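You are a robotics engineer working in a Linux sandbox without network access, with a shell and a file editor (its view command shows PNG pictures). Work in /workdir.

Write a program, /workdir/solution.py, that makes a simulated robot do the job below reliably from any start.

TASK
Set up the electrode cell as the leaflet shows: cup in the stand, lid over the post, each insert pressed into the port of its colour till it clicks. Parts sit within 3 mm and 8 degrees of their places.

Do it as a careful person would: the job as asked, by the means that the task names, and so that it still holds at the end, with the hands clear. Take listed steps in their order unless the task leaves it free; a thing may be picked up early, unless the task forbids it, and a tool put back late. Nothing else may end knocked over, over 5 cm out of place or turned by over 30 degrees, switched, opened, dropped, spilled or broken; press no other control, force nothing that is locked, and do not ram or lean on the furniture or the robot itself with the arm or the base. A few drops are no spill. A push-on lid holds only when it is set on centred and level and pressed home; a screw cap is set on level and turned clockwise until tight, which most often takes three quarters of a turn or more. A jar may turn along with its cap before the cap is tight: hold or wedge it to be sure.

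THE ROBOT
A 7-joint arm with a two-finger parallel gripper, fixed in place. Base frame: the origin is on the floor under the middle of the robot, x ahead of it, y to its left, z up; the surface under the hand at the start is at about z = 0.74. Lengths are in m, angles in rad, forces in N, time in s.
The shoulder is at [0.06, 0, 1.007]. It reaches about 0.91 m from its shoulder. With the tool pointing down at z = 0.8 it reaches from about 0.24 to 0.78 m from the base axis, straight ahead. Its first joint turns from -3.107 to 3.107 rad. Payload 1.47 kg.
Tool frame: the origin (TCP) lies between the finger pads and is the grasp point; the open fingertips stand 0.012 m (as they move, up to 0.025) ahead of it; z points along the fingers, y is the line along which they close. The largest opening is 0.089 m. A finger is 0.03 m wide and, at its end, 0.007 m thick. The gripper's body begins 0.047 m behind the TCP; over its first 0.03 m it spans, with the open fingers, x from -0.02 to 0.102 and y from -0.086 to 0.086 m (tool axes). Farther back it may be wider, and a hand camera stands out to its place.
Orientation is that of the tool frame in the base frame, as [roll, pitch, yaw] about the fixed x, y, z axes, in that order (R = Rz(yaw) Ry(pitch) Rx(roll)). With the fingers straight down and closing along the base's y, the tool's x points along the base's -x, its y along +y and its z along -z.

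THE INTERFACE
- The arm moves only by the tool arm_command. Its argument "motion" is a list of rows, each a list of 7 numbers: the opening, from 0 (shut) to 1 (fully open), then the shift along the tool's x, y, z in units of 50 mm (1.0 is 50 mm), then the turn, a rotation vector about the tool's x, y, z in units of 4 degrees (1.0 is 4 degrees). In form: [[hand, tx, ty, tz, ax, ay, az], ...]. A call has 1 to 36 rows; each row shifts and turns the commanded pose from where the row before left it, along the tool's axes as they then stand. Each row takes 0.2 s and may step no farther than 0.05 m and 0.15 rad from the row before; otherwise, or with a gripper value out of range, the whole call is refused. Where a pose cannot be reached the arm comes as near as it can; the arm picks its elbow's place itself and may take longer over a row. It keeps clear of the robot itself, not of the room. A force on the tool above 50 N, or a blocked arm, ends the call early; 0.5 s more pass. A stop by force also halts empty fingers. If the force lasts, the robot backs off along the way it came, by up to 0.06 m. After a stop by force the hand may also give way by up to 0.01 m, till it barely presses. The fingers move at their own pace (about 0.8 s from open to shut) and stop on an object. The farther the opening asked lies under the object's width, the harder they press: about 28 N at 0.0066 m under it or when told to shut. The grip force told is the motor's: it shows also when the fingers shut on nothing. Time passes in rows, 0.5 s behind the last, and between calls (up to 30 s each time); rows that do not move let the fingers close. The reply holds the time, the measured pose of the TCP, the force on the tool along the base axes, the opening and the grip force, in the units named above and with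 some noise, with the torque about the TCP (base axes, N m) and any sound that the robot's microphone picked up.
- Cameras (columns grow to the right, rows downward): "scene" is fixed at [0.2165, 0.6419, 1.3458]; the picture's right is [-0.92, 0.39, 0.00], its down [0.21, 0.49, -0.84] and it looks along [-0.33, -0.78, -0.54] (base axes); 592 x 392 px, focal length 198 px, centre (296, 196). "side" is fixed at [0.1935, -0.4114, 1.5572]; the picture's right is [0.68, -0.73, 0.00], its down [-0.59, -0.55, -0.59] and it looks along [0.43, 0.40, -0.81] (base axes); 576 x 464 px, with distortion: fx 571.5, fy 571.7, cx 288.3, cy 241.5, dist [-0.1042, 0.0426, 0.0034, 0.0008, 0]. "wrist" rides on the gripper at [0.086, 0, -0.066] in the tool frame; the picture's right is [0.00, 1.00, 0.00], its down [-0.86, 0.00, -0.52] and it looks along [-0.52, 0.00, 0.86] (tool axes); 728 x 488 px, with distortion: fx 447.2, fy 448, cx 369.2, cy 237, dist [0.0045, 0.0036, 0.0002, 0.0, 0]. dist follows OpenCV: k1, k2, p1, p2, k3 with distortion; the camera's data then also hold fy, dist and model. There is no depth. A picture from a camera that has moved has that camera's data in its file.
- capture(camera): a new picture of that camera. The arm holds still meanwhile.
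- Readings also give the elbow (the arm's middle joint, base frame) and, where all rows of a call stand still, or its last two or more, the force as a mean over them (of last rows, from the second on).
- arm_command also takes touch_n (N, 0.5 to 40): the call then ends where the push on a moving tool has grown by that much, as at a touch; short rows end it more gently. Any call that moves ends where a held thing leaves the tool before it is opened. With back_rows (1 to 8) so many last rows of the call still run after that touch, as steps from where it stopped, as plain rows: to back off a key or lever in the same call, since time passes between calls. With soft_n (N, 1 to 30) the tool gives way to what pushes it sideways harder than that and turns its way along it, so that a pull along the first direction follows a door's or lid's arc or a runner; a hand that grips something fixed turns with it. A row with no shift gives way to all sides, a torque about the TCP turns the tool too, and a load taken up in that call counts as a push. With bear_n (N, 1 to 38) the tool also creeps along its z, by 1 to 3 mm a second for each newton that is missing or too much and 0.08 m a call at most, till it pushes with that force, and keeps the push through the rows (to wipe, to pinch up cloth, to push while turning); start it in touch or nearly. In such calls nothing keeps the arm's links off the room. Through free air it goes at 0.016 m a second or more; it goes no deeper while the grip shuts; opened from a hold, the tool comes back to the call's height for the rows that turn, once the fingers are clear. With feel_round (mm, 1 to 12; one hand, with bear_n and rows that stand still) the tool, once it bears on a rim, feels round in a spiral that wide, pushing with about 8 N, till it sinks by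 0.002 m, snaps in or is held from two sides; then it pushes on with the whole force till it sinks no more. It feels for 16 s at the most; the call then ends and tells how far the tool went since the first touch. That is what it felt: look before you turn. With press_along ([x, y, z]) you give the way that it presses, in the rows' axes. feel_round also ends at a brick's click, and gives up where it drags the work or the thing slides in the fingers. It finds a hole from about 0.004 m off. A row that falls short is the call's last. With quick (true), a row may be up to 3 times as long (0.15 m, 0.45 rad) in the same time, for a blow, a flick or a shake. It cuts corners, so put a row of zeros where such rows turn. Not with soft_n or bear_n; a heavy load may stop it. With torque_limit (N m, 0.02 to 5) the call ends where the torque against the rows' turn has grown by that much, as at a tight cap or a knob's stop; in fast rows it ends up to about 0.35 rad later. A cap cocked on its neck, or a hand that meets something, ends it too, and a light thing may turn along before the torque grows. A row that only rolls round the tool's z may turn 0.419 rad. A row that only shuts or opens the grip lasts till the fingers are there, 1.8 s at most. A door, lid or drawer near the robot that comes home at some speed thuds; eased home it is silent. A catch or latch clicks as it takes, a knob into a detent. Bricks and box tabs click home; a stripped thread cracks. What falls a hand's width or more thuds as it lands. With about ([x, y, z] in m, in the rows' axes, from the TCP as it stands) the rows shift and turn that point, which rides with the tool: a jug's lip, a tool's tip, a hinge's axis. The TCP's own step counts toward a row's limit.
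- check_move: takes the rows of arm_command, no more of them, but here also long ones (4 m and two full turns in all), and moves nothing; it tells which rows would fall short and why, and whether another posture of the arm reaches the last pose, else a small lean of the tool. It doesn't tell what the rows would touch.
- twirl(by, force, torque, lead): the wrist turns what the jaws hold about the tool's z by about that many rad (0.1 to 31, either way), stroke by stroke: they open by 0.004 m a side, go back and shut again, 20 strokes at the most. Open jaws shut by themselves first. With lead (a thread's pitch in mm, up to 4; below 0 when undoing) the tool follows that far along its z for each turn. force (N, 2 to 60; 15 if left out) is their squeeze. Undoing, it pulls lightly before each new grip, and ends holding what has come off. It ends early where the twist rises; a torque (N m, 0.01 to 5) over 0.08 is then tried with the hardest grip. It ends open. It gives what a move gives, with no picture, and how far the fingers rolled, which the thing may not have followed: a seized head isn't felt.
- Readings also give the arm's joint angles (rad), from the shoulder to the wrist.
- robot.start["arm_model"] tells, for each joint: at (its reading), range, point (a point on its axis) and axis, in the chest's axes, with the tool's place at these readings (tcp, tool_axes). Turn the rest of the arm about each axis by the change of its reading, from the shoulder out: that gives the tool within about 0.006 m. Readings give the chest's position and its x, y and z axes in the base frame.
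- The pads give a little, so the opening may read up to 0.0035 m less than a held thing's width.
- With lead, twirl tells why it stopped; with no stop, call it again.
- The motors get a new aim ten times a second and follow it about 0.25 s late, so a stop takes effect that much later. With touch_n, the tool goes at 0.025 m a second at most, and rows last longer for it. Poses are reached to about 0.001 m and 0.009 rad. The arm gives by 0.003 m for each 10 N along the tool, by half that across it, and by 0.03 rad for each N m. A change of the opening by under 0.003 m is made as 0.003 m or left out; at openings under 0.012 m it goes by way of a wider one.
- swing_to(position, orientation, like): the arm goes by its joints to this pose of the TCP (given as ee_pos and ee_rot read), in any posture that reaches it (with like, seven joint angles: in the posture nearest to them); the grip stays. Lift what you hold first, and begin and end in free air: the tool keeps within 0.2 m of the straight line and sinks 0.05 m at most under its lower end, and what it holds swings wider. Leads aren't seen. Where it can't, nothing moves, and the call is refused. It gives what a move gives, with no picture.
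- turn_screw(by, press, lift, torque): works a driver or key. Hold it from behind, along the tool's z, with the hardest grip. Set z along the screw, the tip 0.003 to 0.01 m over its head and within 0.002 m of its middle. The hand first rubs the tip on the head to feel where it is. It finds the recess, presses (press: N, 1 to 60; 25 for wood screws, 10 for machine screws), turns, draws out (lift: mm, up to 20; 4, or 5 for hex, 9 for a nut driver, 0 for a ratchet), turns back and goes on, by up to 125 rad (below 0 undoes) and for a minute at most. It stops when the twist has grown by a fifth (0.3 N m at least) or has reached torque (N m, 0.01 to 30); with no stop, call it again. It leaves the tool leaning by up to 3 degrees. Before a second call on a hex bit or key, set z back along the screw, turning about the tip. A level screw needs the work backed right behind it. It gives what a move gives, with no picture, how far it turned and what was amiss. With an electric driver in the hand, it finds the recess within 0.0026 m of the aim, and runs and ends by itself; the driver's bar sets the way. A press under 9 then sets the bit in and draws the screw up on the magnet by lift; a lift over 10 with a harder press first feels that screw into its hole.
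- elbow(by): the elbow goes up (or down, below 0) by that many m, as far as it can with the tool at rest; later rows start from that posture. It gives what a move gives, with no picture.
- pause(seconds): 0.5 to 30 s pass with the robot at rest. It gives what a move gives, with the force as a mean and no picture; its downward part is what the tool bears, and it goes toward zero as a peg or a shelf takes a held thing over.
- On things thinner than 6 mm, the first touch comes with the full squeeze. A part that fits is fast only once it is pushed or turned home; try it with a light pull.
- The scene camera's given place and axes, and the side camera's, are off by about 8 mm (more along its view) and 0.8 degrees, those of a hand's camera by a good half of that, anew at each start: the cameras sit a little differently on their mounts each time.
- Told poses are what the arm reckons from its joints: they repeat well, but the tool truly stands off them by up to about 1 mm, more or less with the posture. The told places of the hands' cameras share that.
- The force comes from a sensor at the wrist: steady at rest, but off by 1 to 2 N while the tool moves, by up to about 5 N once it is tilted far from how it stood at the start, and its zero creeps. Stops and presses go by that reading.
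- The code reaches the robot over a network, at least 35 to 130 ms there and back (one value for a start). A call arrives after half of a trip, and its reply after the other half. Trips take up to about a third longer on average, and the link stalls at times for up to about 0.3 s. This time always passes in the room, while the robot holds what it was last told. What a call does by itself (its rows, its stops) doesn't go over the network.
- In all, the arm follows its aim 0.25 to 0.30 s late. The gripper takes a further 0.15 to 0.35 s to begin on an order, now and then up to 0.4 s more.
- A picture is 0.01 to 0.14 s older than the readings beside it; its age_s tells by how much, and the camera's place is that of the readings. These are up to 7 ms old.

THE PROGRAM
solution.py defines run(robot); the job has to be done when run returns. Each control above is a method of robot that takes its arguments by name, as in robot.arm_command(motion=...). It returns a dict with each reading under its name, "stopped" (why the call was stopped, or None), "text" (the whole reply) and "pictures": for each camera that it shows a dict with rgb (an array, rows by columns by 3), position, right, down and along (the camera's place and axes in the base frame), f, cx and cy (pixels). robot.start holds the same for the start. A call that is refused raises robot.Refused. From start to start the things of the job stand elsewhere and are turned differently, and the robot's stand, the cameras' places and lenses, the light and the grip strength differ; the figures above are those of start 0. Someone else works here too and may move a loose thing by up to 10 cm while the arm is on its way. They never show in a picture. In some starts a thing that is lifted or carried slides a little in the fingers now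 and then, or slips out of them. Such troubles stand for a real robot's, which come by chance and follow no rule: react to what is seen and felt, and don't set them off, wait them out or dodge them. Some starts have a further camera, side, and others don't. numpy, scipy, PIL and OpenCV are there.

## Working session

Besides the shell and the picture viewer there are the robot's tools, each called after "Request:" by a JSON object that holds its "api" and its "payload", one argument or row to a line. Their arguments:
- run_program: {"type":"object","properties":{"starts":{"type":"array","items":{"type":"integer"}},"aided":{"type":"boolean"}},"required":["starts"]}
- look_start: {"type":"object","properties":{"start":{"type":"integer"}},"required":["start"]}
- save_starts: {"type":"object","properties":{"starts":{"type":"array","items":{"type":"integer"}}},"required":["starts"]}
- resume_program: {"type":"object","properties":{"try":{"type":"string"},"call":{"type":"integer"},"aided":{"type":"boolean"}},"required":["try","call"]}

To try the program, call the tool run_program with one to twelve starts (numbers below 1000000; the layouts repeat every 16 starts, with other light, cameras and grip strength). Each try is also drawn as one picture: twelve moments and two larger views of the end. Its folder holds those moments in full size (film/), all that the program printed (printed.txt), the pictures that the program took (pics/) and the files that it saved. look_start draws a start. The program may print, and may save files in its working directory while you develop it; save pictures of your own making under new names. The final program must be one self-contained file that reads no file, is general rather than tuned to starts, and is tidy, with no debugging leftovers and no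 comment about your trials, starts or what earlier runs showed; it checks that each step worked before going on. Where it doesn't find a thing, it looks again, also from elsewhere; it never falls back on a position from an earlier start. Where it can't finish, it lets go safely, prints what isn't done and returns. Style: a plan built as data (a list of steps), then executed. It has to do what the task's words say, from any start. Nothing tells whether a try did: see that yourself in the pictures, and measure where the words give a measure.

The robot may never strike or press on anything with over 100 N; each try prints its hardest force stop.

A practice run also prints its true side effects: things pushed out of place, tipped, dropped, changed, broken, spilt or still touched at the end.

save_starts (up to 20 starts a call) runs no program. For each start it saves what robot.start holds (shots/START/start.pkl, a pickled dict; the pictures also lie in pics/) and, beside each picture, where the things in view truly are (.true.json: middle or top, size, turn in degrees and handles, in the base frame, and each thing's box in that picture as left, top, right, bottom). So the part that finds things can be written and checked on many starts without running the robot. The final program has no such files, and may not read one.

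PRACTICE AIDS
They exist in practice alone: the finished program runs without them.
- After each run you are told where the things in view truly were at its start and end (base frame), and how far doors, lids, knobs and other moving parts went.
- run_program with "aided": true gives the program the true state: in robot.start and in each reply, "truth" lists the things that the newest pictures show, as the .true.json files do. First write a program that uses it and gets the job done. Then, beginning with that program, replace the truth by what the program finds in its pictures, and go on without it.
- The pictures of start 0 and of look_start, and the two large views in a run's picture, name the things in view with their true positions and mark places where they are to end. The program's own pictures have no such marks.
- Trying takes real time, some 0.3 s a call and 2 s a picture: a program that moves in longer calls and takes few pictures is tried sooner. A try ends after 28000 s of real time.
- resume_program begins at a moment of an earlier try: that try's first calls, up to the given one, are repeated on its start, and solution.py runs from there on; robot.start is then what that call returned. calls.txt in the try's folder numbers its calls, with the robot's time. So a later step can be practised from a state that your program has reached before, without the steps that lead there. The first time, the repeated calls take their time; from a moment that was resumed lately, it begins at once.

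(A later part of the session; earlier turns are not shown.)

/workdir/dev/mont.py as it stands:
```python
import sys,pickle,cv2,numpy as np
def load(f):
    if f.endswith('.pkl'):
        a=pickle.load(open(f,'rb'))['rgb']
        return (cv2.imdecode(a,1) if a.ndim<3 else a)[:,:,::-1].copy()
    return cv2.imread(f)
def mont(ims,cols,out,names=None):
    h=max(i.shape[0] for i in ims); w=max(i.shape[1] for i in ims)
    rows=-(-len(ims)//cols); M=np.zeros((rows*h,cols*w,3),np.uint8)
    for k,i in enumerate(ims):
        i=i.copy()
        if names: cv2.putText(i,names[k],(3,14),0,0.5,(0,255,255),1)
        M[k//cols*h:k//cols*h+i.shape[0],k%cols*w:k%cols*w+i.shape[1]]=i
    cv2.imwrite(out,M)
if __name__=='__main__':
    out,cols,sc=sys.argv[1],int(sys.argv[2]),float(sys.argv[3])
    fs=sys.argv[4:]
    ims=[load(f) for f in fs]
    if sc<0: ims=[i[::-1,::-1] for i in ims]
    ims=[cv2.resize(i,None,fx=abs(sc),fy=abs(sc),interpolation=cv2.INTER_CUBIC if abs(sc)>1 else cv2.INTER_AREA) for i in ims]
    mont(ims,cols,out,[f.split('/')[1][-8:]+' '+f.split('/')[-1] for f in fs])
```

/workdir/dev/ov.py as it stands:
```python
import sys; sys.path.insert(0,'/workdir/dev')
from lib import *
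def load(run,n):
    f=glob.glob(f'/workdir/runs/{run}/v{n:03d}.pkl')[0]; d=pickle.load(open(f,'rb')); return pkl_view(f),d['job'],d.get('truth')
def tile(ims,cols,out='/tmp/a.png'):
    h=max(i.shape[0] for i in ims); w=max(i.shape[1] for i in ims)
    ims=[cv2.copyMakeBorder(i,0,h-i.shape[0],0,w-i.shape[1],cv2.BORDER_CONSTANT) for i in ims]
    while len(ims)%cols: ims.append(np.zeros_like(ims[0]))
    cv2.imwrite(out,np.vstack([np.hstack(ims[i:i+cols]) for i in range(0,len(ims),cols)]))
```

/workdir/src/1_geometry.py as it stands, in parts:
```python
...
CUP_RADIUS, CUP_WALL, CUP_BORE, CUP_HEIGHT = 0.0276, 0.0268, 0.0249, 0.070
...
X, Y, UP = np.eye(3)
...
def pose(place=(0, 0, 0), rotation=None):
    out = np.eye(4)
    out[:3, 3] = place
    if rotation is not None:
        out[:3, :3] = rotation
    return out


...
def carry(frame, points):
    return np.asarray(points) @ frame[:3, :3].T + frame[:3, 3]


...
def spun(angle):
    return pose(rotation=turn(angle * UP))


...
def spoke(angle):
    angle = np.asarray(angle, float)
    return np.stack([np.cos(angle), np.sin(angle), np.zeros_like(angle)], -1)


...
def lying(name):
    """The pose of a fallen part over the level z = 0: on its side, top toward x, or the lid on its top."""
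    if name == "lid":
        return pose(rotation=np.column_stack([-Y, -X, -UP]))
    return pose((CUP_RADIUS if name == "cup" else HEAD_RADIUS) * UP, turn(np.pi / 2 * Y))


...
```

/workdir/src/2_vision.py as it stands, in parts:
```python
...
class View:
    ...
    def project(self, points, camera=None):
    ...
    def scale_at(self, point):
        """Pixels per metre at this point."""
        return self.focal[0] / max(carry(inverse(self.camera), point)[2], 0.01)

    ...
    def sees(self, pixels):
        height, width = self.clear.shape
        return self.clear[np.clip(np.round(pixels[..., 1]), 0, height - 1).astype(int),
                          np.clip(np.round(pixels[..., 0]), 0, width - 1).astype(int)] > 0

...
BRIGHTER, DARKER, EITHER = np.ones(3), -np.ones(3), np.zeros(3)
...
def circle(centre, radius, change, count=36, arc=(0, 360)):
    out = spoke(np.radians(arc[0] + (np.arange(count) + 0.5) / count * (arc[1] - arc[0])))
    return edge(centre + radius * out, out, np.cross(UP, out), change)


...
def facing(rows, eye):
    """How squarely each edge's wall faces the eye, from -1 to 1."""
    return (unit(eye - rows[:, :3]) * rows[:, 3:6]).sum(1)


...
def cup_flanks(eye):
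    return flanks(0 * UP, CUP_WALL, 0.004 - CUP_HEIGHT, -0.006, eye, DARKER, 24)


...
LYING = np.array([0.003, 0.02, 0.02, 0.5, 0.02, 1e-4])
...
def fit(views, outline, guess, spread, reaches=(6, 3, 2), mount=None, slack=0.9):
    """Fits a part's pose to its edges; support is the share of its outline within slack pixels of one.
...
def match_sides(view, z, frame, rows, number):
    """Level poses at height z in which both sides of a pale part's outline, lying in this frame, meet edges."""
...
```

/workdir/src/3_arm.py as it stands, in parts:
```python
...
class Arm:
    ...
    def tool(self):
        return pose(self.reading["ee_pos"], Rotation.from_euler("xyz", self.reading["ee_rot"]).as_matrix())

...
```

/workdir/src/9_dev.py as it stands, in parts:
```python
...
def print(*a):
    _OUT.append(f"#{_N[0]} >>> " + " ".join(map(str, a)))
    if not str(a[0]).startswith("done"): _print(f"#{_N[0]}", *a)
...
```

View /tmp/a.png

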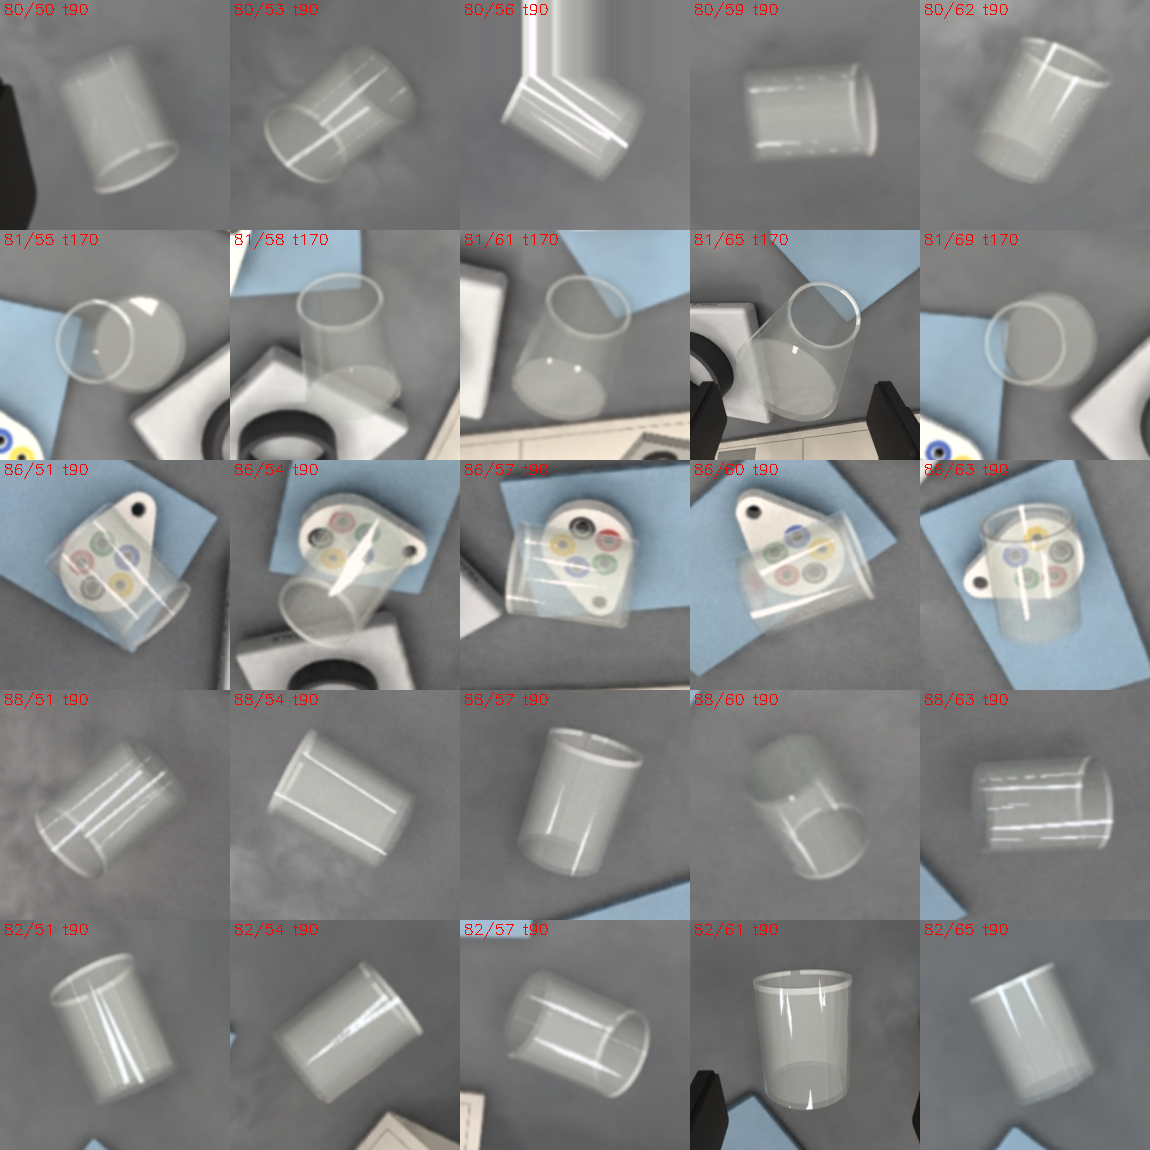

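```bash
cd /workdir; cat > dev/t_cup.py <<'E'
from ov import *
import lib
exec(open(sys.argv[1]).read(),vars(lib))
RUNS=[('016_start80',47,16),('016_start82',48,30),('016_start88',48,14),('016_start88',160,14),('016_start95',59,14),('015_start79',68,14),('016_start86',48,14),('016_start81',52,6),('012_start32',47,6),('012_start33',50,8),('012_start38',48,4),('012_start44',50,5),('011_start32',48,8)]
RUNS=RUNS[int(sys.argv[2])::2]
for run,n0,k in RUNS:
    fs=[f for f in sorted(glob.glob(f'/workdir/runs/{run}/v*.pkl')) if int(f[-7:-4])>=n0][:k]
    out=[]
    for f in fs:
        v,job,truth=load(run,int(f[-7:-4]))
        if job['held']: continue
        t=[x for x in truth if 'cup' in x['name']]
        c=np.array(t[0]['centre']) if t else None
        vis=c is not None and 80<t[0].get('tilt',0)<100 and v.sees(v.project(c+np.array([[.04,0,0],[-.04,0,0],[0,.04,0],[0,-.04,0]]))).all()
        S=lib.cands(v,.743)
        d=lambda s: 1 if c is None else np.linalg.norm((carry(s[0].frame,-.035*UP)-c)[:2])
        key=lambda s: s[0].support+s[1]
        tb=max([s for s in S if d(s)<.012],key=key,default=None); fb=max([s for s in S if d(s)>=.012],key=key,default=None)
        o=f[-7:-4]+('c' if v.tool[2,3]<.9 else '')+':'
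        if tb: o+=f"{tb[0].support*100:.0f}/{tb[1]*100:.0f}h{np.degrees(np.arctan2(tb[0].frame[1,2],tb[0].frame[0,2])):.0f}"
        elif vis: o+='MISS'
        if fb and key(fb)>1.15: o+=f" F{fb[0].support*100:.0f}/{fb[1]*100:.0f}"+('n' if d(fb)<.04 else '')
        if o[-1]!=':': out.append(o)
    print(run[-7:],' | '.join(out))
E
cat > /tmp/v4.py <<'E'
def cup_side_outline(eye):
    rim, base = circle(-0.001 * UP, CUP_RADIUS, DARKER, 40), circle(-CUP_HEIGHT * UP, CUP_WALL, DARKER, 40)
    return np.vstack([rim[facing(rim, eye) * eye[2] < 0], base[facing(base, eye) * (eye[2] + CUP_HEIGHT) > 0], cup_flanks(eye)])
def cands(view,floor):
    frame, out = pose(CUP_HEIGHT / 2 * X, lying("cup")[:3, :3]), []
    grey=view.image.mean(2)
    for spot in match_sides(view, floor + CUP_RADIUS, frame, cup_flanks(-X), 6):
        size=int(0.003*view.scale_at(spot[:3,3]))*2+3
        ridge=cv2.dilate(cv2.morphologyEx(grey,cv2.MORPH_TOPHAT,np.ones((size,size),np.uint8)),np.ones((3,3),np.uint8))
        for along, end in itertools.product(np.arange(-2, 3) * 0.007, (0, np.pi)):
            guess = spot @ pose(along * X) @ spun(end) @ frame
            s=fit([view], cup_side_outline, guess, LYING, (7, 4, 2), slack=1.5)
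            if s.count<70: continue
            px=view.project(carry(s.frame,(CUP_RADIUS+CUP_BORE)/2*spoke(np.arange(60)*np.pi/30)-.001*UP))
            out.append((s,float(np.mean(cv2.remap(ridge,px[None].astype(np.float32),None,cv2.INTER_LINEAR)>8))))
    return out
E
cd dev; export OMP_NUM_THREADS=1; python3 t_cup.py /tmp/v4.py 0 > /tmp/o0 & python3 t_cup.py /tmp/v4.py 1 > /tmp/o1; wait; cat /tmp/o0 /tmp/o1
```

```text
start80 050:48/92h-129 F39/98 | 053:MISS | 059:75/68h-130 | 062:59/92h-133 | 065:40/83h-130 | 068: F70/50 | 074: F69/57 | 077: F68/88 | 080: F70/83 | 083:30/28h-134 | 086:91/100h-132 | 089:53/77h-132
start88 051:MISS | 054:87/100h146 | 057:95/93h147 | 060:58/70h146 | 063:85/83h145 F33/85 | 066:60/77h144 | 069: F70/48 | 072: F65/60 | 075: F53/77 | 078: F67/88 | 084:56/90h150 | 087:93/98h146 | 090:69/77h145 F66/78n
start95 062:45/63h96 | 065:45/93h93 | 068:52/73h96 | 071:72/73h97 | 075c:33/47h94 | 079:59/100h95 F43/95 | 082:68/68h94 F42/77 | 085c:32/63h95 | 102c:62/67h-63 | 106:50/100h-63 | 109:68/70h-64 | 112c:60/70h-63 | 132c:10/33h158
start86 051:59/87h-107 F36/82n | 054:MISS | 057:MISS | 060:MISS F68/57 | 063:44/57h16 F41/75n | 066:59/93h-104 F43/92n | 069:MISS F70/68 | 072: F66/63 | 078: F81/67 | 081:MISS | 084:60/30h72 F60/65n | 090: F57/90
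start32 050:52/77h-29 | 053:MISS | 056:62/85h-29 | 059:72/75h-27 | 063c:56/63h-28 | 067:MISS F69/97
start38 050:60/60h87 F20/100 | 053:53/57h87 | 056:56/63h87 | 059:64/65h87 F62/82
start32 050:73/92h-1 | 053:80/88h-1 | 071:69/93h-2 | 074:94/97h-1 | 078:66/98h-2
start82 051:86/93h63 F26/93 | 054:88/95h64 F77/40 | 057:60/83h69 | 061c:75/72h63 | 065:83/100h64 | 068:98/100h63 | 071:95/92h63 | 074c:75/70h63 | 090c:57/90h-42 | 094:83/100h-42 | 097:99/90h-42 F84/35 | 100c:57/92h-42 | 112c:57/70h-43 | 116:81/100h-41 | 119:98/88h-42 F83/35 | 122c:59/95h-42 | 134c:61/95h-42 | 138:77/100h-41 | 141:99/88h-42 | 145c:64/93h-42 | 157c:56/90h-42 | 161:68/100h-41 | 164:95/88h-42 F82/35 | 168c:64/97h-42 | 205: F41/82
start88 160:78/72h146 | 164c:50/62h146 | 168:91/100h146 | 171:100/97h147 | 174c:15/35h170 | 188c:86/88h-43 F30/90 | 192c:85/55h-43 | 196:84/100h-42 | 199:100/95h-43 | 202c:61/87h-43 | 214c:60/85h-43 | 219:87/100h-43 | 222:100/87h-43 | 225c:57/80h-43
start79 073:91/95h-170 | 076:74/93h-170 | 079:59/40h-169 | 082:91/88h-170 | 085: F76/43 | 094:57/90h-167 | 097:79/100h-170 | 100: F44/72 | 109: F76/87
start81 055:40/28h116 | 061:33/63h138 F52/100n | 065c:36/18h144 | 069:30/35h120
start33 052:84/98h63 | 057c:82/95h64 | 074c:68/83h-90 | 078:94/100h-90 | 081c:68/82h-90 | 085:94/93h-90 F29/88 | 088:81/92h-90 | 091:95/95h-90
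start44 052:44/70h93 | 055:41/57h91 | 061:47/88h92 F52/73 | 064:MISS F69/58
```

```bash
cd /workdir; ls; wc -l src/*.py; cat src/1_geometry.py
```

```text
__pycache__
dev
old
pics
runs
shots
solution.py
src
start0
  178 src/1_geometry.py
  468 src/2_vision.py
  195 src/3_arm.py
  704 src/4_job.py
   65 src/9_dev.py
 1610 total
"""Sets up the electrode cell: cup in the stand, lid over the post, five inserts in their ports.

All seeing is done with the wrist camera: outlines of the known parts are fitted to the edges
in its pictures. Poses are 4x4 matrices in the base frame; lengths are in m.
"""
import copy
import itertools
from collections import namedtuple
from contextlib import suppress
from functools import partial

import cv2
import numpy as np
from scipy.spatial.transform import Rotation

# ---------------------------------------------------------------- the parts

BENCH_Z = 0.74
BOARD_HEIGHT = 0.008

# Stand: origin in the middle of the ring's floor, y toward the post.
PLATE_HALF, PLATE_SHIFT, PLATE_HEIGHT = 0.0593, 0.005, 0.022
RING_OUTER, RING_INNER, RING_HEIGHT = 0.0348, 0.02825, 0.0201
POST_OFFSET, POST_RADIUS, POST_HEIGHT = 0.043, 0.0038, 0.092

# Cup: origin in the middle of the rim.
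CUP_RADIUS, CUP_WALL, CUP_BORE, CUP_HEIGHT = 0.0276, 0.0268, 0.0249, 0.070

# Lid: origin on the top face amid the ports, y toward the hole for the post.
LID_RADIUS, TAB_RADIUS, LID_HEIGHT, LID_FLANGE = 0.029, 0.011, 0.019, 0.0118
PORT_CIRCLE, PORT_RADIUS, POST_HOLE = 0.0155, 0.0083, 0.0046

# Inserts: origin under the head, where it rests on the rack or the lid.
HEAD_RADIUS = 0.0064
RACK_HEIGHT = 0.0755
Insert = namedtuple("Insert", "head stem stem_radius pin port_angle port_bore hue")
INSERTS = {
    "black": Insert(0.016, 0.0153, 0.0040, 0.000, 270, 0.0056, None),
    "yellow": Insert(0.030, 0.064, 0.0025, 0.009, 342, 0.0042, 50),
    "red": Insert(0.044, 0.060, 0.00295, 0.009, 198, 0.0046, 0),
    "blue": Insert(0.058, 0.060, 0.00295, 0.009, 54, 0.0046, 224),
    "green": Insert(0.072, 0.060, 0.0031, 0.009, 126, 0.0048, 135),
}
COLOURS = [name for name, part in INSERTS.items() if part.hue is not None]

# ---------------------------------------------------------------- geometry

X, Y, UP = np.eye(3)


class Trouble(Exception):
    """A step did not go as it should."""


class OutOfReach(Trouble):
    """The arm did not get to a pose."""


def unit(v):
    return v / (np.linalg.norm(v, axis=-1, keepdims=True) + 1e-12)


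def wrap(angle):
    return (angle + np.pi) % (2 * np.pi) - np.pi


def turn(vector):
    return cv2.Rodrigues(np.asarray(vector, float))[0]


def turn_vector(rotation):
    return Rotation.from_matrix(rotation).as_rotvec()


def turn_onto(a, b):
    """The least rotation that takes direction a to direction b."""
    axis = np.cross(a, b)
    return turn(unit(axis) * np.arctan2(np.linalg.norm(axis), a @ b))


def pose(place=(0, 0, 0), rotation=None):
    out = np.eye(4)
    out[:3, 3] = place
    if rotation is not None:
        out[:3, :3] = rotation
    return out


def inverse(frame):
    return pose(-frame[:3, 3] @ frame[:3, :3], frame[:3, :3].T)


def carry(frame, points):
    return np.asarray(points) @ frame[:3, :3].T + frame[:3, 3]


def shifted(frame, by):
    return pose(frame[:3, 3] + by, frame[:3, :3])


def nudged(frame, change):
    """The frame shifted by change[:3] and turned about its origin by change[3:]."""
    return pose(frame[:3, 3] + change[:3], turn(change[3:]) @ frame[:3, :3])


def halfway(a, b):
    return nudged(a, np.concatenate([(b - a)[:3, 3], turn_vector(b[:3, :3] @ a[:3, :3].T)]) / 2)


def distance(a, b):
    return float(np.linalg.norm(a[:3, 3] - b[:3, 3]))


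def angle_between(a, b):
    return float(np.linalg.norm(turn_vector(a[:3, :3].T @ b[:3, :3])))


def tilt(frame):
    return float(np.arccos(np.clip(frame[2, 2], -1, 1)))


def heading(frame):
    """The turn about the vertical, read from the frame's y axis."""
    return float(np.arctan2(-frame[0, 1], frame[1, 1]))


def spun(angle):
    return pose(rotation=turn(angle * UP))


def turned_about(frame, point, vector):
    """The frame turned about a point, by a rotation vector."""
    return pose(point, turn(vector)) @ shifted(frame, -np.asarray(point))


def spoke(angle):
    angle = np.asarray(angle, float)
    return np.stack([np.cos(angle), np.sin(angle), np.zeros_like(angle)], -1)


def box(xs, ys, zs):
    return np.array(list(itertools.product(xs, ys, zs)))


def rod(radius, low, high, centre=(0, 0, 0)):
    """Points on a cylinder along z."""
    rim = radius * spoke(np.linspace(0, 2 * np.pi, 8 + int(600 * radius), endpoint=False)) + centre
    return np.vstack([rim + z * UP for z in np.linspace(low, high, 2 + int((high - low) / 0.012))])


def port(colour):
    return pose(PORT_CIRCLE * spoke(np.radians(INSERTS[colour].port_angle)))


def lying(name):
    """The pose of a fallen part over the level z = 0: on its side, top toward x, or the lid on its top."""
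    if name == "lid":
        return pose(rotation=np.column_stack([-Y, -X, -UP]))
    return pose((CUP_RADIUS if name == "cup" else HEAD_RADIUS) * UP, turn(np.pi / 2 * Y))


def has_fallen(frame):
    return tilt(frame) > 0.9


def fingertip(opening):
    """How far the fingertips stand ahead of the TCP; they swing on 55 mm links."""
    return np.sqrt(0.055 ** 2 - (opening / 2 - 0.009) ** 2) - 0.030


def finger_boxes(opening):
    """The fingers' pads, backs and knuckles as boxes in the tool frame: (x, y, z) ranges."""
    tip, inner = fingertip(opening), opening / 2
    parts = [(0.0155, 0.007, tip - 0.014, tip), (0.0155, 0.012, tip - 0.040, tip - 0.014),
             (0.0185, 0.024, tip - 0.060, tip - 0.036)]
    return [((-half, half), tuple(sorted((side * inner, side * (inner + thick)))), (back, front))
            for side in (-1, 1) for half, thick, back, front in parts]
```

```bash
cd /workdir; cat src/2_vision.py
```

```text
# ---------------------------------------------------------------- pictures

class Mount:
    """Where the wrist camera sits in the tool frame: first as told, then as calibrated."""

    def __init__(self, picture, tool):
        left, _, right = np.linalg.svd(np.column_stack([picture[k] for k in ("right", "down", "along")]))
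        self.seat = inverse(tool) @ pose(picture["position"], left @ right)


class View:
    """One wrist picture with its camera model and a mask of the pixels that nothing hides."""

    def __init__(self, picture, mount, tool, opening):
        rgb = picture["rgb"].astype(np.float32)
        grey = np.median(rgb[: rgb.shape[0] * 2 // 3: 4, ::4].reshape(-1, 3), axis=0)
        self.image = cv2.GaussianBlur(rgb * (grey.mean() / np.maximum(grey, 1)).astype(np.float32), (0, 0), 0.7)
        self.focal = np.array([picture["f"], picture.get("fy", picture["f"])])
        self.centre = np.array([picture["cx"], picture["cy"]]) - 0.5
        self.lens = np.array(picture.get("dist", np.zeros(5)), float)
        self.mount, self.tool, self.brightness = mount, tool, grey.mean()
        self.clear = np.zeros(rgb.shape[:2], np.uint8)
        self.clear[3:-3, 3:-3] = 1
        for ranges in finger_boxes(opening):
            self.hide(carry(tool, box(*ranges)))

    @property
    def camera(self):
        return self.tool @ self.mount.seat

    def project(self, points, camera=None):
        q = carry(inverse(self.camera if camera is None else camera), points)
        depth = np.maximum(q[..., 2], 0.01)
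        x, y = np.clip(q[..., 0] / depth, -3, 3), np.clip(q[..., 1] / depth, -3, 3)
        k1, k2, p1, p2, k3 = self.lens
        r2 = x * x + y * y
        gain = 1 + r2 * (k1 + r2 * (k2 + r2 * k3))
        bent = np.stack([x * gain + 2 * p1 * x * y + p2 * (r2 + 2 * x * x),
                         y * gain + 2 * p2 * x * y + p1 * (r2 + 2 * y * y)], -1)
        return bent * self.focal + self.centre

    def on_plane(self, pixels, z):
        """Where the rays of these pixels meet the level plane at height z."""
        flat = (np.asarray(pixels, float).reshape(-1, 1, 2) - self.centre) / self.focal
        flat = cv2.undistortPoints(flat, np.eye(3), self.lens).reshape(-1, 2)
        rays = np.column_stack([flat, np.ones(len(flat))]) @ self.camera[:3, :3].T
        eye = self.camera[:3, 3]
        return eye + rays * ((z - eye[2]) / np.minimum(rays[:, 2:], -0.05))

    def scale_at(self, point):
        """Pixels per metre at this point."""
        return self.focal[0] / max(carry(inverse(self.camera), point)[2], 0.01)

    def hide(self, points):
        """Marks the outline of this convex body as hiding what lies behind it."""
        hull = cv2.convexHull(np.round(self.project(points)).astype(np.int32))
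        cv2.fillConvexPoly(self.clear, hull, 0)
        cv2.polylines(self.clear, [hull], True, 0, 3)

    def behind(self, bodies):
        """The same picture without what these convex bodies hide."""
        view = copy.copy(self)
        view.clear = self.clear.copy()
        for points in bodies:
            view.hide(points)
        return view

    def sees(self, pixels):
        height, width = self.clear.shape
        return self.clear[np.clip(np.round(pixels[..., 1]), 0, height - 1).astype(int),
                          np.clip(np.round(pixels[..., 0]), 0, width - 1).astype(int)] > 0

    def sample(self, pixels):
        return cv2.remap(self.image, pixels.astype(np.float32), None, cv2.INTER_CUBIC,
                         borderMode=cv2.BORDER_REPLICATE)

    def plan(self, z, cell):
        """The picture redrawn from straight above at height z, with a mask of what is seen and each cell's place."""
        height, width = self.clear.shape
        corners = self.on_plane(box((0, width), (0, height), (0,))[:, :2], z)
        eye = self.camera[:3, 3]
        low, high = np.maximum(corners.min(0), eye - 0.55), np.minimum(corners.max(0), eye + 0.55)
        xs, ys = np.meshgrid(np.arange(low[0], high[0], cell), np.arange(low[1], high[1], cell))
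        places = np.dstack([xs, ys, np.full_like(xs, z)])
        pixels = self.project(places)
        return self.sample(pixels), self.sees(pixels), places

    def blobs(self, colour, shade=0.55):
        """The pixels of each patch of an insert's colour; black is what is under this share of the usual brightness."""
        hue, saturation, value = cv2.split(cv2.cvtColor(self.image, cv2.COLOR_RGB2HSV))
        if colour == "black":
            around = cv2.morphologyEx(value, cv2.MORPH_CLOSE, np.ones((45, 45), np.uint8))
            mask = (value < np.maximum(shade * self.brightness, 0.38 * around)) & (saturation * value < 25)
            mask = cv2.morphologyEx(mask.astype(np.uint8), cv2.MORPH_CLOSE, np.ones((7, 7), np.uint8)) > 0
        else:
            off = np.abs((hue - INSERTS[colour].hue + 180) % 360 - 180)
            spread = {"yellow": 14, "red": 20, "blue": 14, "green": 35}[colour]
            mask = (off < spread) & (saturation > (0.33 if colour == "yellow" else 0.2)) & (saturation * value > 18)
        count, labels, stats, _ = cv2.connectedComponentsWithStats((mask & (self.clear > 0)).astype(np.uint8))
        return [np.argwhere(labels[top:top + rows, left:left + columns] == i)[:, ::-1] + (left, top)
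                for i, (left, top, columns, rows, area) in enumerate(stats) if i and area >= 25]


# ---------------------------------------------------------------- outlines
# An outline gives, for an eye in the part's frame, rows of: a point on a visible edge, the
# direction across the edge, the direction along it, and how the colour changes across it.

BRIGHTER, DARKER, EITHER = np.ones(3), -np.ones(3), np.zeros(3)


def edge(points, across, along, change):
    return np.hstack(np.broadcast_arrays(points, across, along, change))


def circle(centre, radius, change, count=36, arc=(0, 360)):
    out = spoke(np.radians(arc[0] + (np.arange(count) + 0.5) / count * (arc[1] - arc[0])))
    return edge(centre + radius * out, out, np.cross(UP, out), change)


def segment(start, end, across, change, count):
    points = np.linspace(start, end, count)
    return edge(points, across, unit(points[-1] - points[0]), change)


def facing(rows, eye):
    """How squarely each edge's wall faces the eye, from -1 to 1."""
    return (unit(eye - rows[:, :3]) * rows[:, 3:6]).sum(1)


def flanks(centre, radius, low, high, eye, change, count):
    """The two side edges of a cylinder along z."""
    toward = (eye - centre)[:2]
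    half = np.arccos(min(radius / (np.linalg.norm(toward) + 1e-9), 1.0))
    outs = spoke(np.arctan2(toward[1], toward[0]) + np.array([half, -half]))
    rows = np.vstack([segment(centre + radius * out + low * UP, centre + radius * out + high * UP, out, change, count)
                      for out in outs])
    return rows if np.linalg.norm(toward) > 3 * radius else rows[:0]


def crossing(rows, eye, z):
    """How far from the z axis the line of sight of each edge point passes height z."""
    rays = rows[:, :3] - eye
    return np.linalg.norm((eye + rays * ((z - eye[2]) / rays[:, 2:3]))[:, :2], axis=1)


def lid_outline(eye, filled=()):
    slant = np.degrees(np.arcsin((LID_RADIUS - TAB_RADIUS) / POST_OFFSET))
    face = -LID_FLANGE * UP * (eye[2] < 0)
    tab = face + POST_OFFSET * Y
    rows = [circle(face, LID_RADIUS, DARKER, 60, (180 - slant, 360 + slant)),
            circle(tab, TAB_RADIUS, DARKER, 18, (slant, 180 - slant))]
    for out in spoke(np.radians([slant, 180 - slant])):
        rows.append(segment(face + LID_RADIUS * out, tab + TAB_RADIUS * out, out, DARKER, 14))
    if eye[2] < 0:
        rows += [circle(face + port(colour)[:3, 3], part.stem_radius + 0.0005, BRIGHTER, 16)
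                 for colour, part in INSERTS.items()]
        return np.vstack(rows + [circle(tab, POST_HOLE, BRIGHTER, 16)])
    for colour, part in INSERTS.items():
        rows.append(circle(port(colour)[:3, 3], PORT_RADIUS, BRIGHTER))
        if colour not in filled:
            rows.append(circle(port(colour)[:3, 3], part.port_bore, DARKER, 12))
    return np.vstack(rows)


def cup_outline(eye):
    return np.vstack([circle(0 * UP, CUP_RADIUS, DARKER, 72), circle(0 * UP, CUP_BORE, BRIGHTER, 72)])


def stand_outline(eye, empty=True):
    top, foot = circle(RING_HEIGHT * UP, RING_OUTER, BRIGHTER, 60), circle(0 * UP, RING_OUTER, BRIGHTER, 60)
    rows = [top[facing(top, eye) < 0], foot[facing(foot, eye) > 0.05],
            flanks(POST_OFFSET * Y, POST_RADIUS, 0.03, POST_HEIGHT - 0.005, eye, EITHER, 12)]
    for out in spoke(np.arange(4) * np.pi / 2):
        middle, half = PLATE_SHIFT * Y + PLATE_HALF * out - 0.001 * UP, 0.05 * np.cross(UP, out)
        rows.append(segment(middle - half, middle + half, out, DARKER, 30))
    if empty:
        lip = circle((RING_HEIGHT - 0.002) * UP, RING_INNER, DARKER, 60)
        floor = circle(0 * UP, RING_INNER, DARKER, 60)
        rows += [lip[crossing(lip, eye, 0) < RING_INNER - 0.002],
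                 floor[crossing(floor, eye, RING_HEIGHT) < RING_INNER - 0.002]]
    return np.vstack(rows)


def paler(colour):
    """The change of colour on leaving an insert's head."""
    if INSERTS[colour].hue is None:
        return BRIGHTER
    rgb = cv2.cvtColor(np.float32([[[INSERTS[colour].hue, 1, 1]]]), cv2.COLOR_HSV2RGB)[0, 0]
    return rgb.mean() - rgb


def head_outline(colour, eye, flank_points=20):
    head, change = INSERTS[colour].head - 0.0005, paler(colour)
    foot, top = circle(0 * UP, HEAD_RADIUS, change), circle(head * UP, HEAD_RADIUS, change)
    sign = np.sign(eye[2] - head / 2)
    return np.vstack([flanks(0 * UP, HEAD_RADIUS, 0.001, head - 0.001, eye, change, flank_points),
                      foot[sign * facing(foot, eye) > 0.03], top[sign * facing(top, eye) < 0]])


def insert_outline(colour, eye):
    part = INSERTS[colour]
    tip = circle((0.001 - part.stem) * UP, part.stem_radius, EITHER, 36)
    stem = flanks(0 * UP, part.stem_radius, 0.002 - part.stem, -0.008, eye, EITHER, 7)
    return np.vstack([head_outline(colour, eye, 7), stem, tip[facing(tip, eye) * (eye[2] + part.stem) > 0]])


def cup_flanks(eye):
    return flanks(0 * UP, CUP_WALL, 0.004 - CUP_HEIGHT, -0.006, eye, DARKER, 24)


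def fallen_outline(name, eye):
    if name not in INSERTS:
        return lid_outline(eye) if name == "lid" else np.vstack([cup_outline(eye), cup_flanks(eye)])
    part, change = INSERTS[name], EITHER if name in COLOURS else BRIGHTER
    head = head_outline(name, eye, 16)
    head = head[(head[:, 2] > 0.0005) | (np.abs(head[:, 1]) > part.stem_radius + 0.001)]
    rows = [head, flanks(0 * UP, part.stem_radius, -min(part.stem - 0.001, 0.04), -0.004, eye, change, 12)]
    if name not in COLOURS:
        tip = circle(-part.stem * UP, part.stem_radius, change, 24)
        rows.append(tip[facing(tip, eye) * (eye[2] + part.stem) > 0])
    return np.vstack(rows)


# ---------------------------------------------------------------- fitting outlines to edges

def find_edges(view, outline, frame, reach):
    """Looks across each visible edge point, reach pixels each way, for the picture's own edge."""
    rows = outline(carry(inverse(frame), view.camera[:3, 3]))
    pixels = view.project(carry(frame, rows[:, :3]))
    visible = view.sees(pixels)
    rows, pixels = rows[visible], pixels[visible]
    if not len(rows):
        return np.zeros((0, 3)), np.zeros((0, 2)), np.zeros((0, 2)), np.zeros(0, bool)
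    along = view.project(carry(frame, rows[:, :3] + 1e-4 * rows[:, 6:9])) - pixels
    across = view.project(carry(frame, rows[:, :3] + 1e-4 * rows[:, 3:6])) - pixels
    normal = unit(along[:, ::-1] * (1, -1))
    normal *= np.where((normal * across).sum(1, keepdims=True) < 0, -1, 1)
    steps = np.arange(-reach - 1, reach + 1.01, 0.5)
    profile = view.sample(pixels[:, None] + steps[:, None] * normal[:, None])
    slope, steps = profile[:, 2:] - profile[:, :-2], steps[1:-1]
    strength = np.linalg.norm(slope, axis=2) * ((slope * rows[:, None, 9:]).sum(2) >= 0)
    before, here, after = strength[:, :-2], strength[:, 1:-1], strength[:, 2:]
    peaks = np.where((here >= before) & (here >= after), here, 0)
    best = np.argmax(np.sqrt(peaks) * np.exp(-0.5 * (steps[1:-1] / (1.3 * reach)) ** 2), axis=1)
    before, here, after, peak = (a[np.arange(len(rows)), best] for a in (before, here, after, peaks))
    offset = steps[1:-1][best] + 0.25 * np.clip((before - after) / np.minimum(before - 2 * here + after, -1e-6), -1, 1)
    return rows[:, :3], pixels + offset[:, None] * normal, normal, peak > 7


def robust_solve(misfit, start, spread, noise, rounds=4):
    """Gauss-Newton with Cauchy weights and a Gaussian prior about zero."""
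    value = start.copy()
    for _ in range(rounds):
        errors = misfit(value)
        slopes = np.column_stack([(misfit(value + 1e-5 * step) - errors) / 1e-5 for step in np.eye(len(value))])
        weighted = slopes.T / (1 + (errors / noise) ** 2) / noise ** 2
        value -= np.linalg.solve(weighted @ slopes + np.diag(spread ** -2.0), weighted @ errors + value / spread ** 2)
    return value


FREE = np.array([0.02, 0.02, 0.02, 0.5, 0.5, 0.5])
UPRIGHT = np.array([0.02, 0.02, 0.002, 1e-4, 1e-4, 0.5])
ROUND = np.array([0.02, 0.02, 0.01, 0.3, 0.3, 1e-4])
STANDING = np.array([0.01, 0.01, 0.0005, 0.003, 0.003, 1e-4])
HELD = np.array([0.0004, 0.0007, 0.0004, 0.005, 0.005, 1e-4])
LYING = np.array([0.003, 0.02, 0.02, 0.5, 0.02, 1e-4])
SLID = np.array([0.002, 0.0007, 0.002, 0.005, 0.04, 1e-4])
MOUNT_SPREAD = np.array([0.008, 0.008, 0.008, 0.015, 0.015, 0.015])
Sighting = namedtuple("Sighting", "frame support count")


def fit(views, outline, guess, spread, reaches=(6, 3, 2), mount=None, slack=0.9):
    """Fits a part's pose to its edges; support is the share of its outline within slack pixels of one.

    spread tells how far the pose may stray from the guess, along and about the guess's own
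    axes. With a mount given, the camera's place on the hand is fitted too.
    """
    spread = np.concatenate([spread, MOUNT_SPREAD]) if mount else np.asarray(spread, float)
    value, told = np.zeros(len(spread)), views[0].mount.seat

    def unpack(v):
        return guess @ nudged(np.eye(4), v[:6]), told @ nudged(np.eye(4), v[6:]) if mount else told

    def misfit(v):
        frame, seat = unpack(v)
        return np.concatenate([((view.project(carry(frame, points), view.tool @ seat) - pixels) * normal).sum(1)[ok]
                               for view, (points, pixels, normal, ok) in zip(views, edges)])

    for reach in reaches:
        edges = [find_edges(view, outline, unpack(value)[0], reach) for view in views]
        value = robust_solve(misfit, value, spread, max(0.4, reach / 4))
        if mount:
            mount.seat = unpack(value)[1]
    count = sum(len(ok) for *_, ok in edges)
    return Sighting(unpack(value)[0], float((np.abs(misfit(value)) < slack).sum() / max(count, 1)), count)


# ---------------------------------------------------------------- finding the parts

def best_of(sightings, support, count):
    good = [s for s in sightings if s.support >= support and s.count >= count]
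    return max(good, key=lambda s: s.support * np.sqrt(s.count), default=None)


def peaks_of(score, places, number, apart):
    """The places of the highest scores, at least apart cells from each other."""
    score, out = score.copy(), []
    for _ in range(number):
        _, _, _, (column, row) = cv2.minMaxLoc(score)
        out.append(places[row, column])
        cv2.circle(score, (column, row), apart, float(score.min()), -1)
    return out


def find_lid(view, z):
    """Finds the lid, top face about at height z, by the pattern of its coloured rings."""
    rings = []
    for colour in COLOURS:
        for pixels in view.blobs(colour):
            places = view.on_plane(pixels, z)
            middle = (places.min(0) + places.max(0)) / 2
            if 0.5 < np.linalg.norm(places - middle, axis=1).max() / PORT_RADIUS < 1.8:
                rings.append((colour, middle))
    sightings = []
    for (first, a), (second, b) in itertools.combinations(rings, 2):
        side = port(second)[:3, 3] - port(first)[:3, 3]
        if first == second or not 0.65 < np.linalg.norm(b - a) / np.linalg.norm(side) < 1.45:
            continue
        if any(np.linalg.norm(s.frame[:3, 3] - a) < 0.03 and s.support > 0.7 for s in sightings):
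            continue
        rotation = turn_onto(unit(side), unit(b - a))
        guess = pose((a + b) / 2 - rotation @ (port(first)[:3, 3] + side / 2), rotation)
        matched = [(port(c)[:3, 3], p) for c, p in rings if np.linalg.norm((guess @ port(c))[:3, 3] - p) < 0.009]
        if len(matched) < 3:
            continue
        points, pixels = np.array([m[0] for m in matched]), view.project(np.array([m[1] for m in matched]))
        change = robust_solve(lambda v: (view.project(carry(nudged(guess, v), points)) - pixels).ravel(),
                              np.zeros(6), np.array([0.02, 0.02, 0.01, 0.2, 0.2, 0.5]), 1.0, 8)
        sightings.append(fit([view], lid_outline, nudged(guess, change), FREE, (5, 4, 3, 2)))
    return best_of([s for s in sightings if not has_fallen(s.frame) and abs(s.frame[2, 3] - z) < 0.04], 0.6, 150)


def find_cup(view, z):
    """Finds the cup, rim about at height z, by its rim: a thin bright ring."""
    cell = 0.001
    rgb, seen, places = view.plan(z, cell)
    ridge = cv2.morphologyEx(rgb.mean(2), cv2.MORPH_TOPHAT, cv2.getStructuringElement(cv2.MORPH_ELLIPSE, (7, 7)))
    ridge = np.minimum(ridge, 25) * seen
    rim, scores = (CUP_RADIUS + CUP_BORE) / 2 / cell * spoke(np.linspace(0, 2 * np.pi, 200)), []
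    for stretch, way in [(0, X), *itertools.product((-0.14, 0.14), spoke(np.arange(4) * np.pi / 4))]:
        points = np.round(rim + stretch * np.outer(rim @ way, way) + 40).astype(int)
        ring = np.zeros((81, 81), np.float32)
        ring[points[:, 1], points[:, 0]] = 1
        kernel = (cv2.GaussianBlur(ring, (0, 0), 0.8) - cv2.GaussianBlur(ring, (0, 0), 5)) / ring.sum()
        scores.append(cv2.filter2D(ridge, -1, kernel))
    sightings = []
    for place in peaks_of(np.max(scores, axis=0), places, 3, 20):
        for slope in [0 * X, *(0.2 * spoke(np.arange(4) * np.pi / 2))]:
            sightings.append(fit([view], cup_outline, pose(place, turn(slope)), ROUND, (6, 4, 3, 2)))
            if sightings[-1].support > 0.85:
                break
    return best_of([s for s in sightings if tilt(s.frame) < 0.6 and abs(s.frame[2, 3] - z) < 0.03], 0.7, 90)


def find_stand(view, floor, outline):
    """Finds the stand by its dark ring, then its turn by the plate and the post."""
    cell = 0.002
    rgb, seen, places = view.plan(floor + RING_HEIGHT * 0.8, cell)
    grey = np.where(seen, rgb.mean(2), np.median(rgb[seen]))
    radius = np.hypot(*np.mgrid[-28:29, -28:29]) * cell
    ring, around = (radius > RING_INNER) & (radius < RING_OUTER), (radius > 0.041) & (radius < 0.052)
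    score = cv2.filter2D(grey, -1, (around / around.sum() - ring / ring.sum()).astype(np.float32))
    sightings = []
    for place in peaks_of(score, places, 3, 20):
        trials = [fit([view], outline, pose((*place[:2], floor), turn(angle * UP)), UPRIGHT, (8, 5))
                  for angle in np.arange(6) * np.pi / 12]
        square = max(trials, key=lambda s: s.support).frame
        trials = [fit([view], outline, square @ spun(angle), UPRIGHT, (9, 5, 3, 2)) for angle in np.arange(4) * np.pi / 2]
        sightings.append(max(trials, key=lambda s: s.support))
    return best_of(sightings, 0.74, 140)


def find_standing(view, z, colour):
    """Finds an insert that stands upright with the foot of its head at height z."""
    sightings = []
    for pixels in view.blobs(colour):
        middle = view.on_plane(pixels.mean(0), z + INSERTS[colour].head / 2)[0]
        area = len(pixels) / view.scale_at(middle) ** 2
        if HEAD_RADIUS ** 2 < area < 3 * HEAD_RADIUS * (INSERTS[colour].head + 0.02):
            sightings.append(fit([view], partial(head_outline, colour), pose((*middle[:2], z)), STANDING, (8, 5, 3, 2)))
    return best_of(sightings, 0.75, 30)


def find_lying(view, floor, colour):
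    """Finds an insert on its side, about at the height floor: each patch of its colour and size, either way round."""
    part, sightings = INSERTS[colour], []
    length = part.head if colour in COLOURS else part.head + part.stem
    for pixels in view.blobs(colour) + ([] if colour in COLOURS else view.blobs(colour, 0.72)):
        places = view.on_plane(pixels, floor + HEAD_RADIUS)
        middle = places.mean(0)
        if 0.5 < len(pixels) / view.scale_at(middle) ** 2 / (2 * HEAD_RADIUS * length) < 1.8:
            along = np.linalg.svd(places - middle, full_matrices=False)[2][0]
            for way in (along, -along):
                reach = (places - middle) @ way
                foot = middle + ((reach.max() + reach.min() + length) / 2 - part.head) * way
                guess = shifted(spun(np.arctan2(way[1], way[0])), (*foot[:2], floor)) @ lying(colour)
                sightings.append(fit([view], partial(fallen_outline, colour), guess, LYING, (7, 5, 3, 2), slack=1.5))
    return best_of(sightings, 0.78 if colour in COLOURS else 0.86, 60)


def match_sides(view, z, frame, rows, number):
    """Level poses at height z in which both sides of a pale part's outline, lying in this frame, meet edges."""
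    cell, half = 0.002, 45
    rgb, seen, places = view.plan(z, cell)
    slope = np.dstack(np.gradient(cv2.GaussianBlur(rgb.min(2), (0, 0), 0.8))[::-1])
    slope *= (seen / (np.linalg.norm(slope, axis=2) + 2))[..., None]
    points, inward = carry(frame, rows[:, :3]), rows[:, 3:6] @ frame[:3, :3].T * rows[:, 9:10]

    def match(spot, side):
        cells = np.round(carry(spot, points[side])[:, :2] / cell).astype(int) + half
        kernel = np.zeros((2 * half + 1, 2 * half + 1, 2), np.float32)
        np.add.at(kernel, (cells[:, 1], cells[:, 0]), carry(spot, inward[side])[:, :2])
        return sum(cv2.filter2D(slope[..., i], -1, kernel[..., i]) for i in range(2))

    spots = [spun(angle) for angle in np.arange(36) * np.pi / 18]
    scores = [np.minimum(match(spot, points[:, 1] < 0), match(spot, points[:, 1] > 0)) for spot in spots]
    peaks = peaks_of(np.max(scores, axis=0), np.dstack([places, np.argmax(scores, axis=0)]), number, 12)
    return [shifted(spots[int(best)], place) for *place, best in peaks]


def find_upturned_lid(view, floor):
    """Finds the lid on its top, about at the height floor: its outline without the coloured rings."""
    def is_plain(frame):
        ports = view.project(carry(frame, PORT_CIRCLE * spoke(np.linspace(0, 2 * np.pi, 60))))
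        return np.mean(np.ptp(view.sample(ports[None]), axis=2) > 40) < 0.1

    sightings = [fit([view], lid_outline, spot @ shifted(lying("lid"), -LID_FLANGE * UP), FREE, (7, 5, 3, 2), slack=1.5)
                 for spot in match_sides(view, floor + LID_FLANGE, lying("lid"), lid_outline(-UP), 5)]
    return best_of([s for s in sightings if abs(s.frame[2, 3] - floor) < 0.05 and is_plain(s.frame)], 0.8, 100)


def find_lying_cup(view, floor):
    """Finds the cup on its side by its flanks. Glass is easily mistaken, so its rim has to show as an open ring."""
    frame, sightings = pose(CUP_HEIGHT / 2 * X, lying("cup")[:3, :3]), []
    for spot in match_sides(view, floor + CUP_RADIUS, frame, cup_flanks(-X), 6):
        for along, end in itertools.product(np.arange(-3, 4) * 0.006, (0, np.pi)):
            guess = spot @ pose(along * X) @ spun(end) @ frame
            if abs(unit(view.camera[:3, 3] - guess[:3, 3]) @ guess[:3, 2]) > 0.3:
                sightings.append(fit([view], partial(fallen_outline, "cup"), guess, LYING, (6, 4, 2), slack=1.5))
    return best_of(sightings, 0.75, 150)


def calibrate(views, lids):
    """Fits the camera's place on the hand so that all these views show one and the same lid."""
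    mount, marks = views[0].mount, np.array([port(colour)[:3, 3] for colour in INSERTS] + [POST_OFFSET * Y])
    pixels = [view.project(carry(lid, marks)) for view, lid in zip(views, lids)]

    def misfit(v):
        points, seat = carry(nudged(lids[-1], v[:6]), marks), mount.seat @ nudged(np.eye(4), v[6:])
        return np.concatenate([(view.project(points, view.tool @ seat) - seen).ravel()
                               for view, seen in zip(views, pixels)])

    value = np.zeros(12)
    for noise in (20, 5, 1):
        value = robust_solve(misfit, value, np.concatenate([FREE, MOUNT_SPREAD]), noise)
    mount.seat = mount.seat @ nudged(np.eye(4), value[6:])
    return fit(views, lid_outline, nudged(lids[-1], value[:6]), FREE, (3, 2), mount)
```

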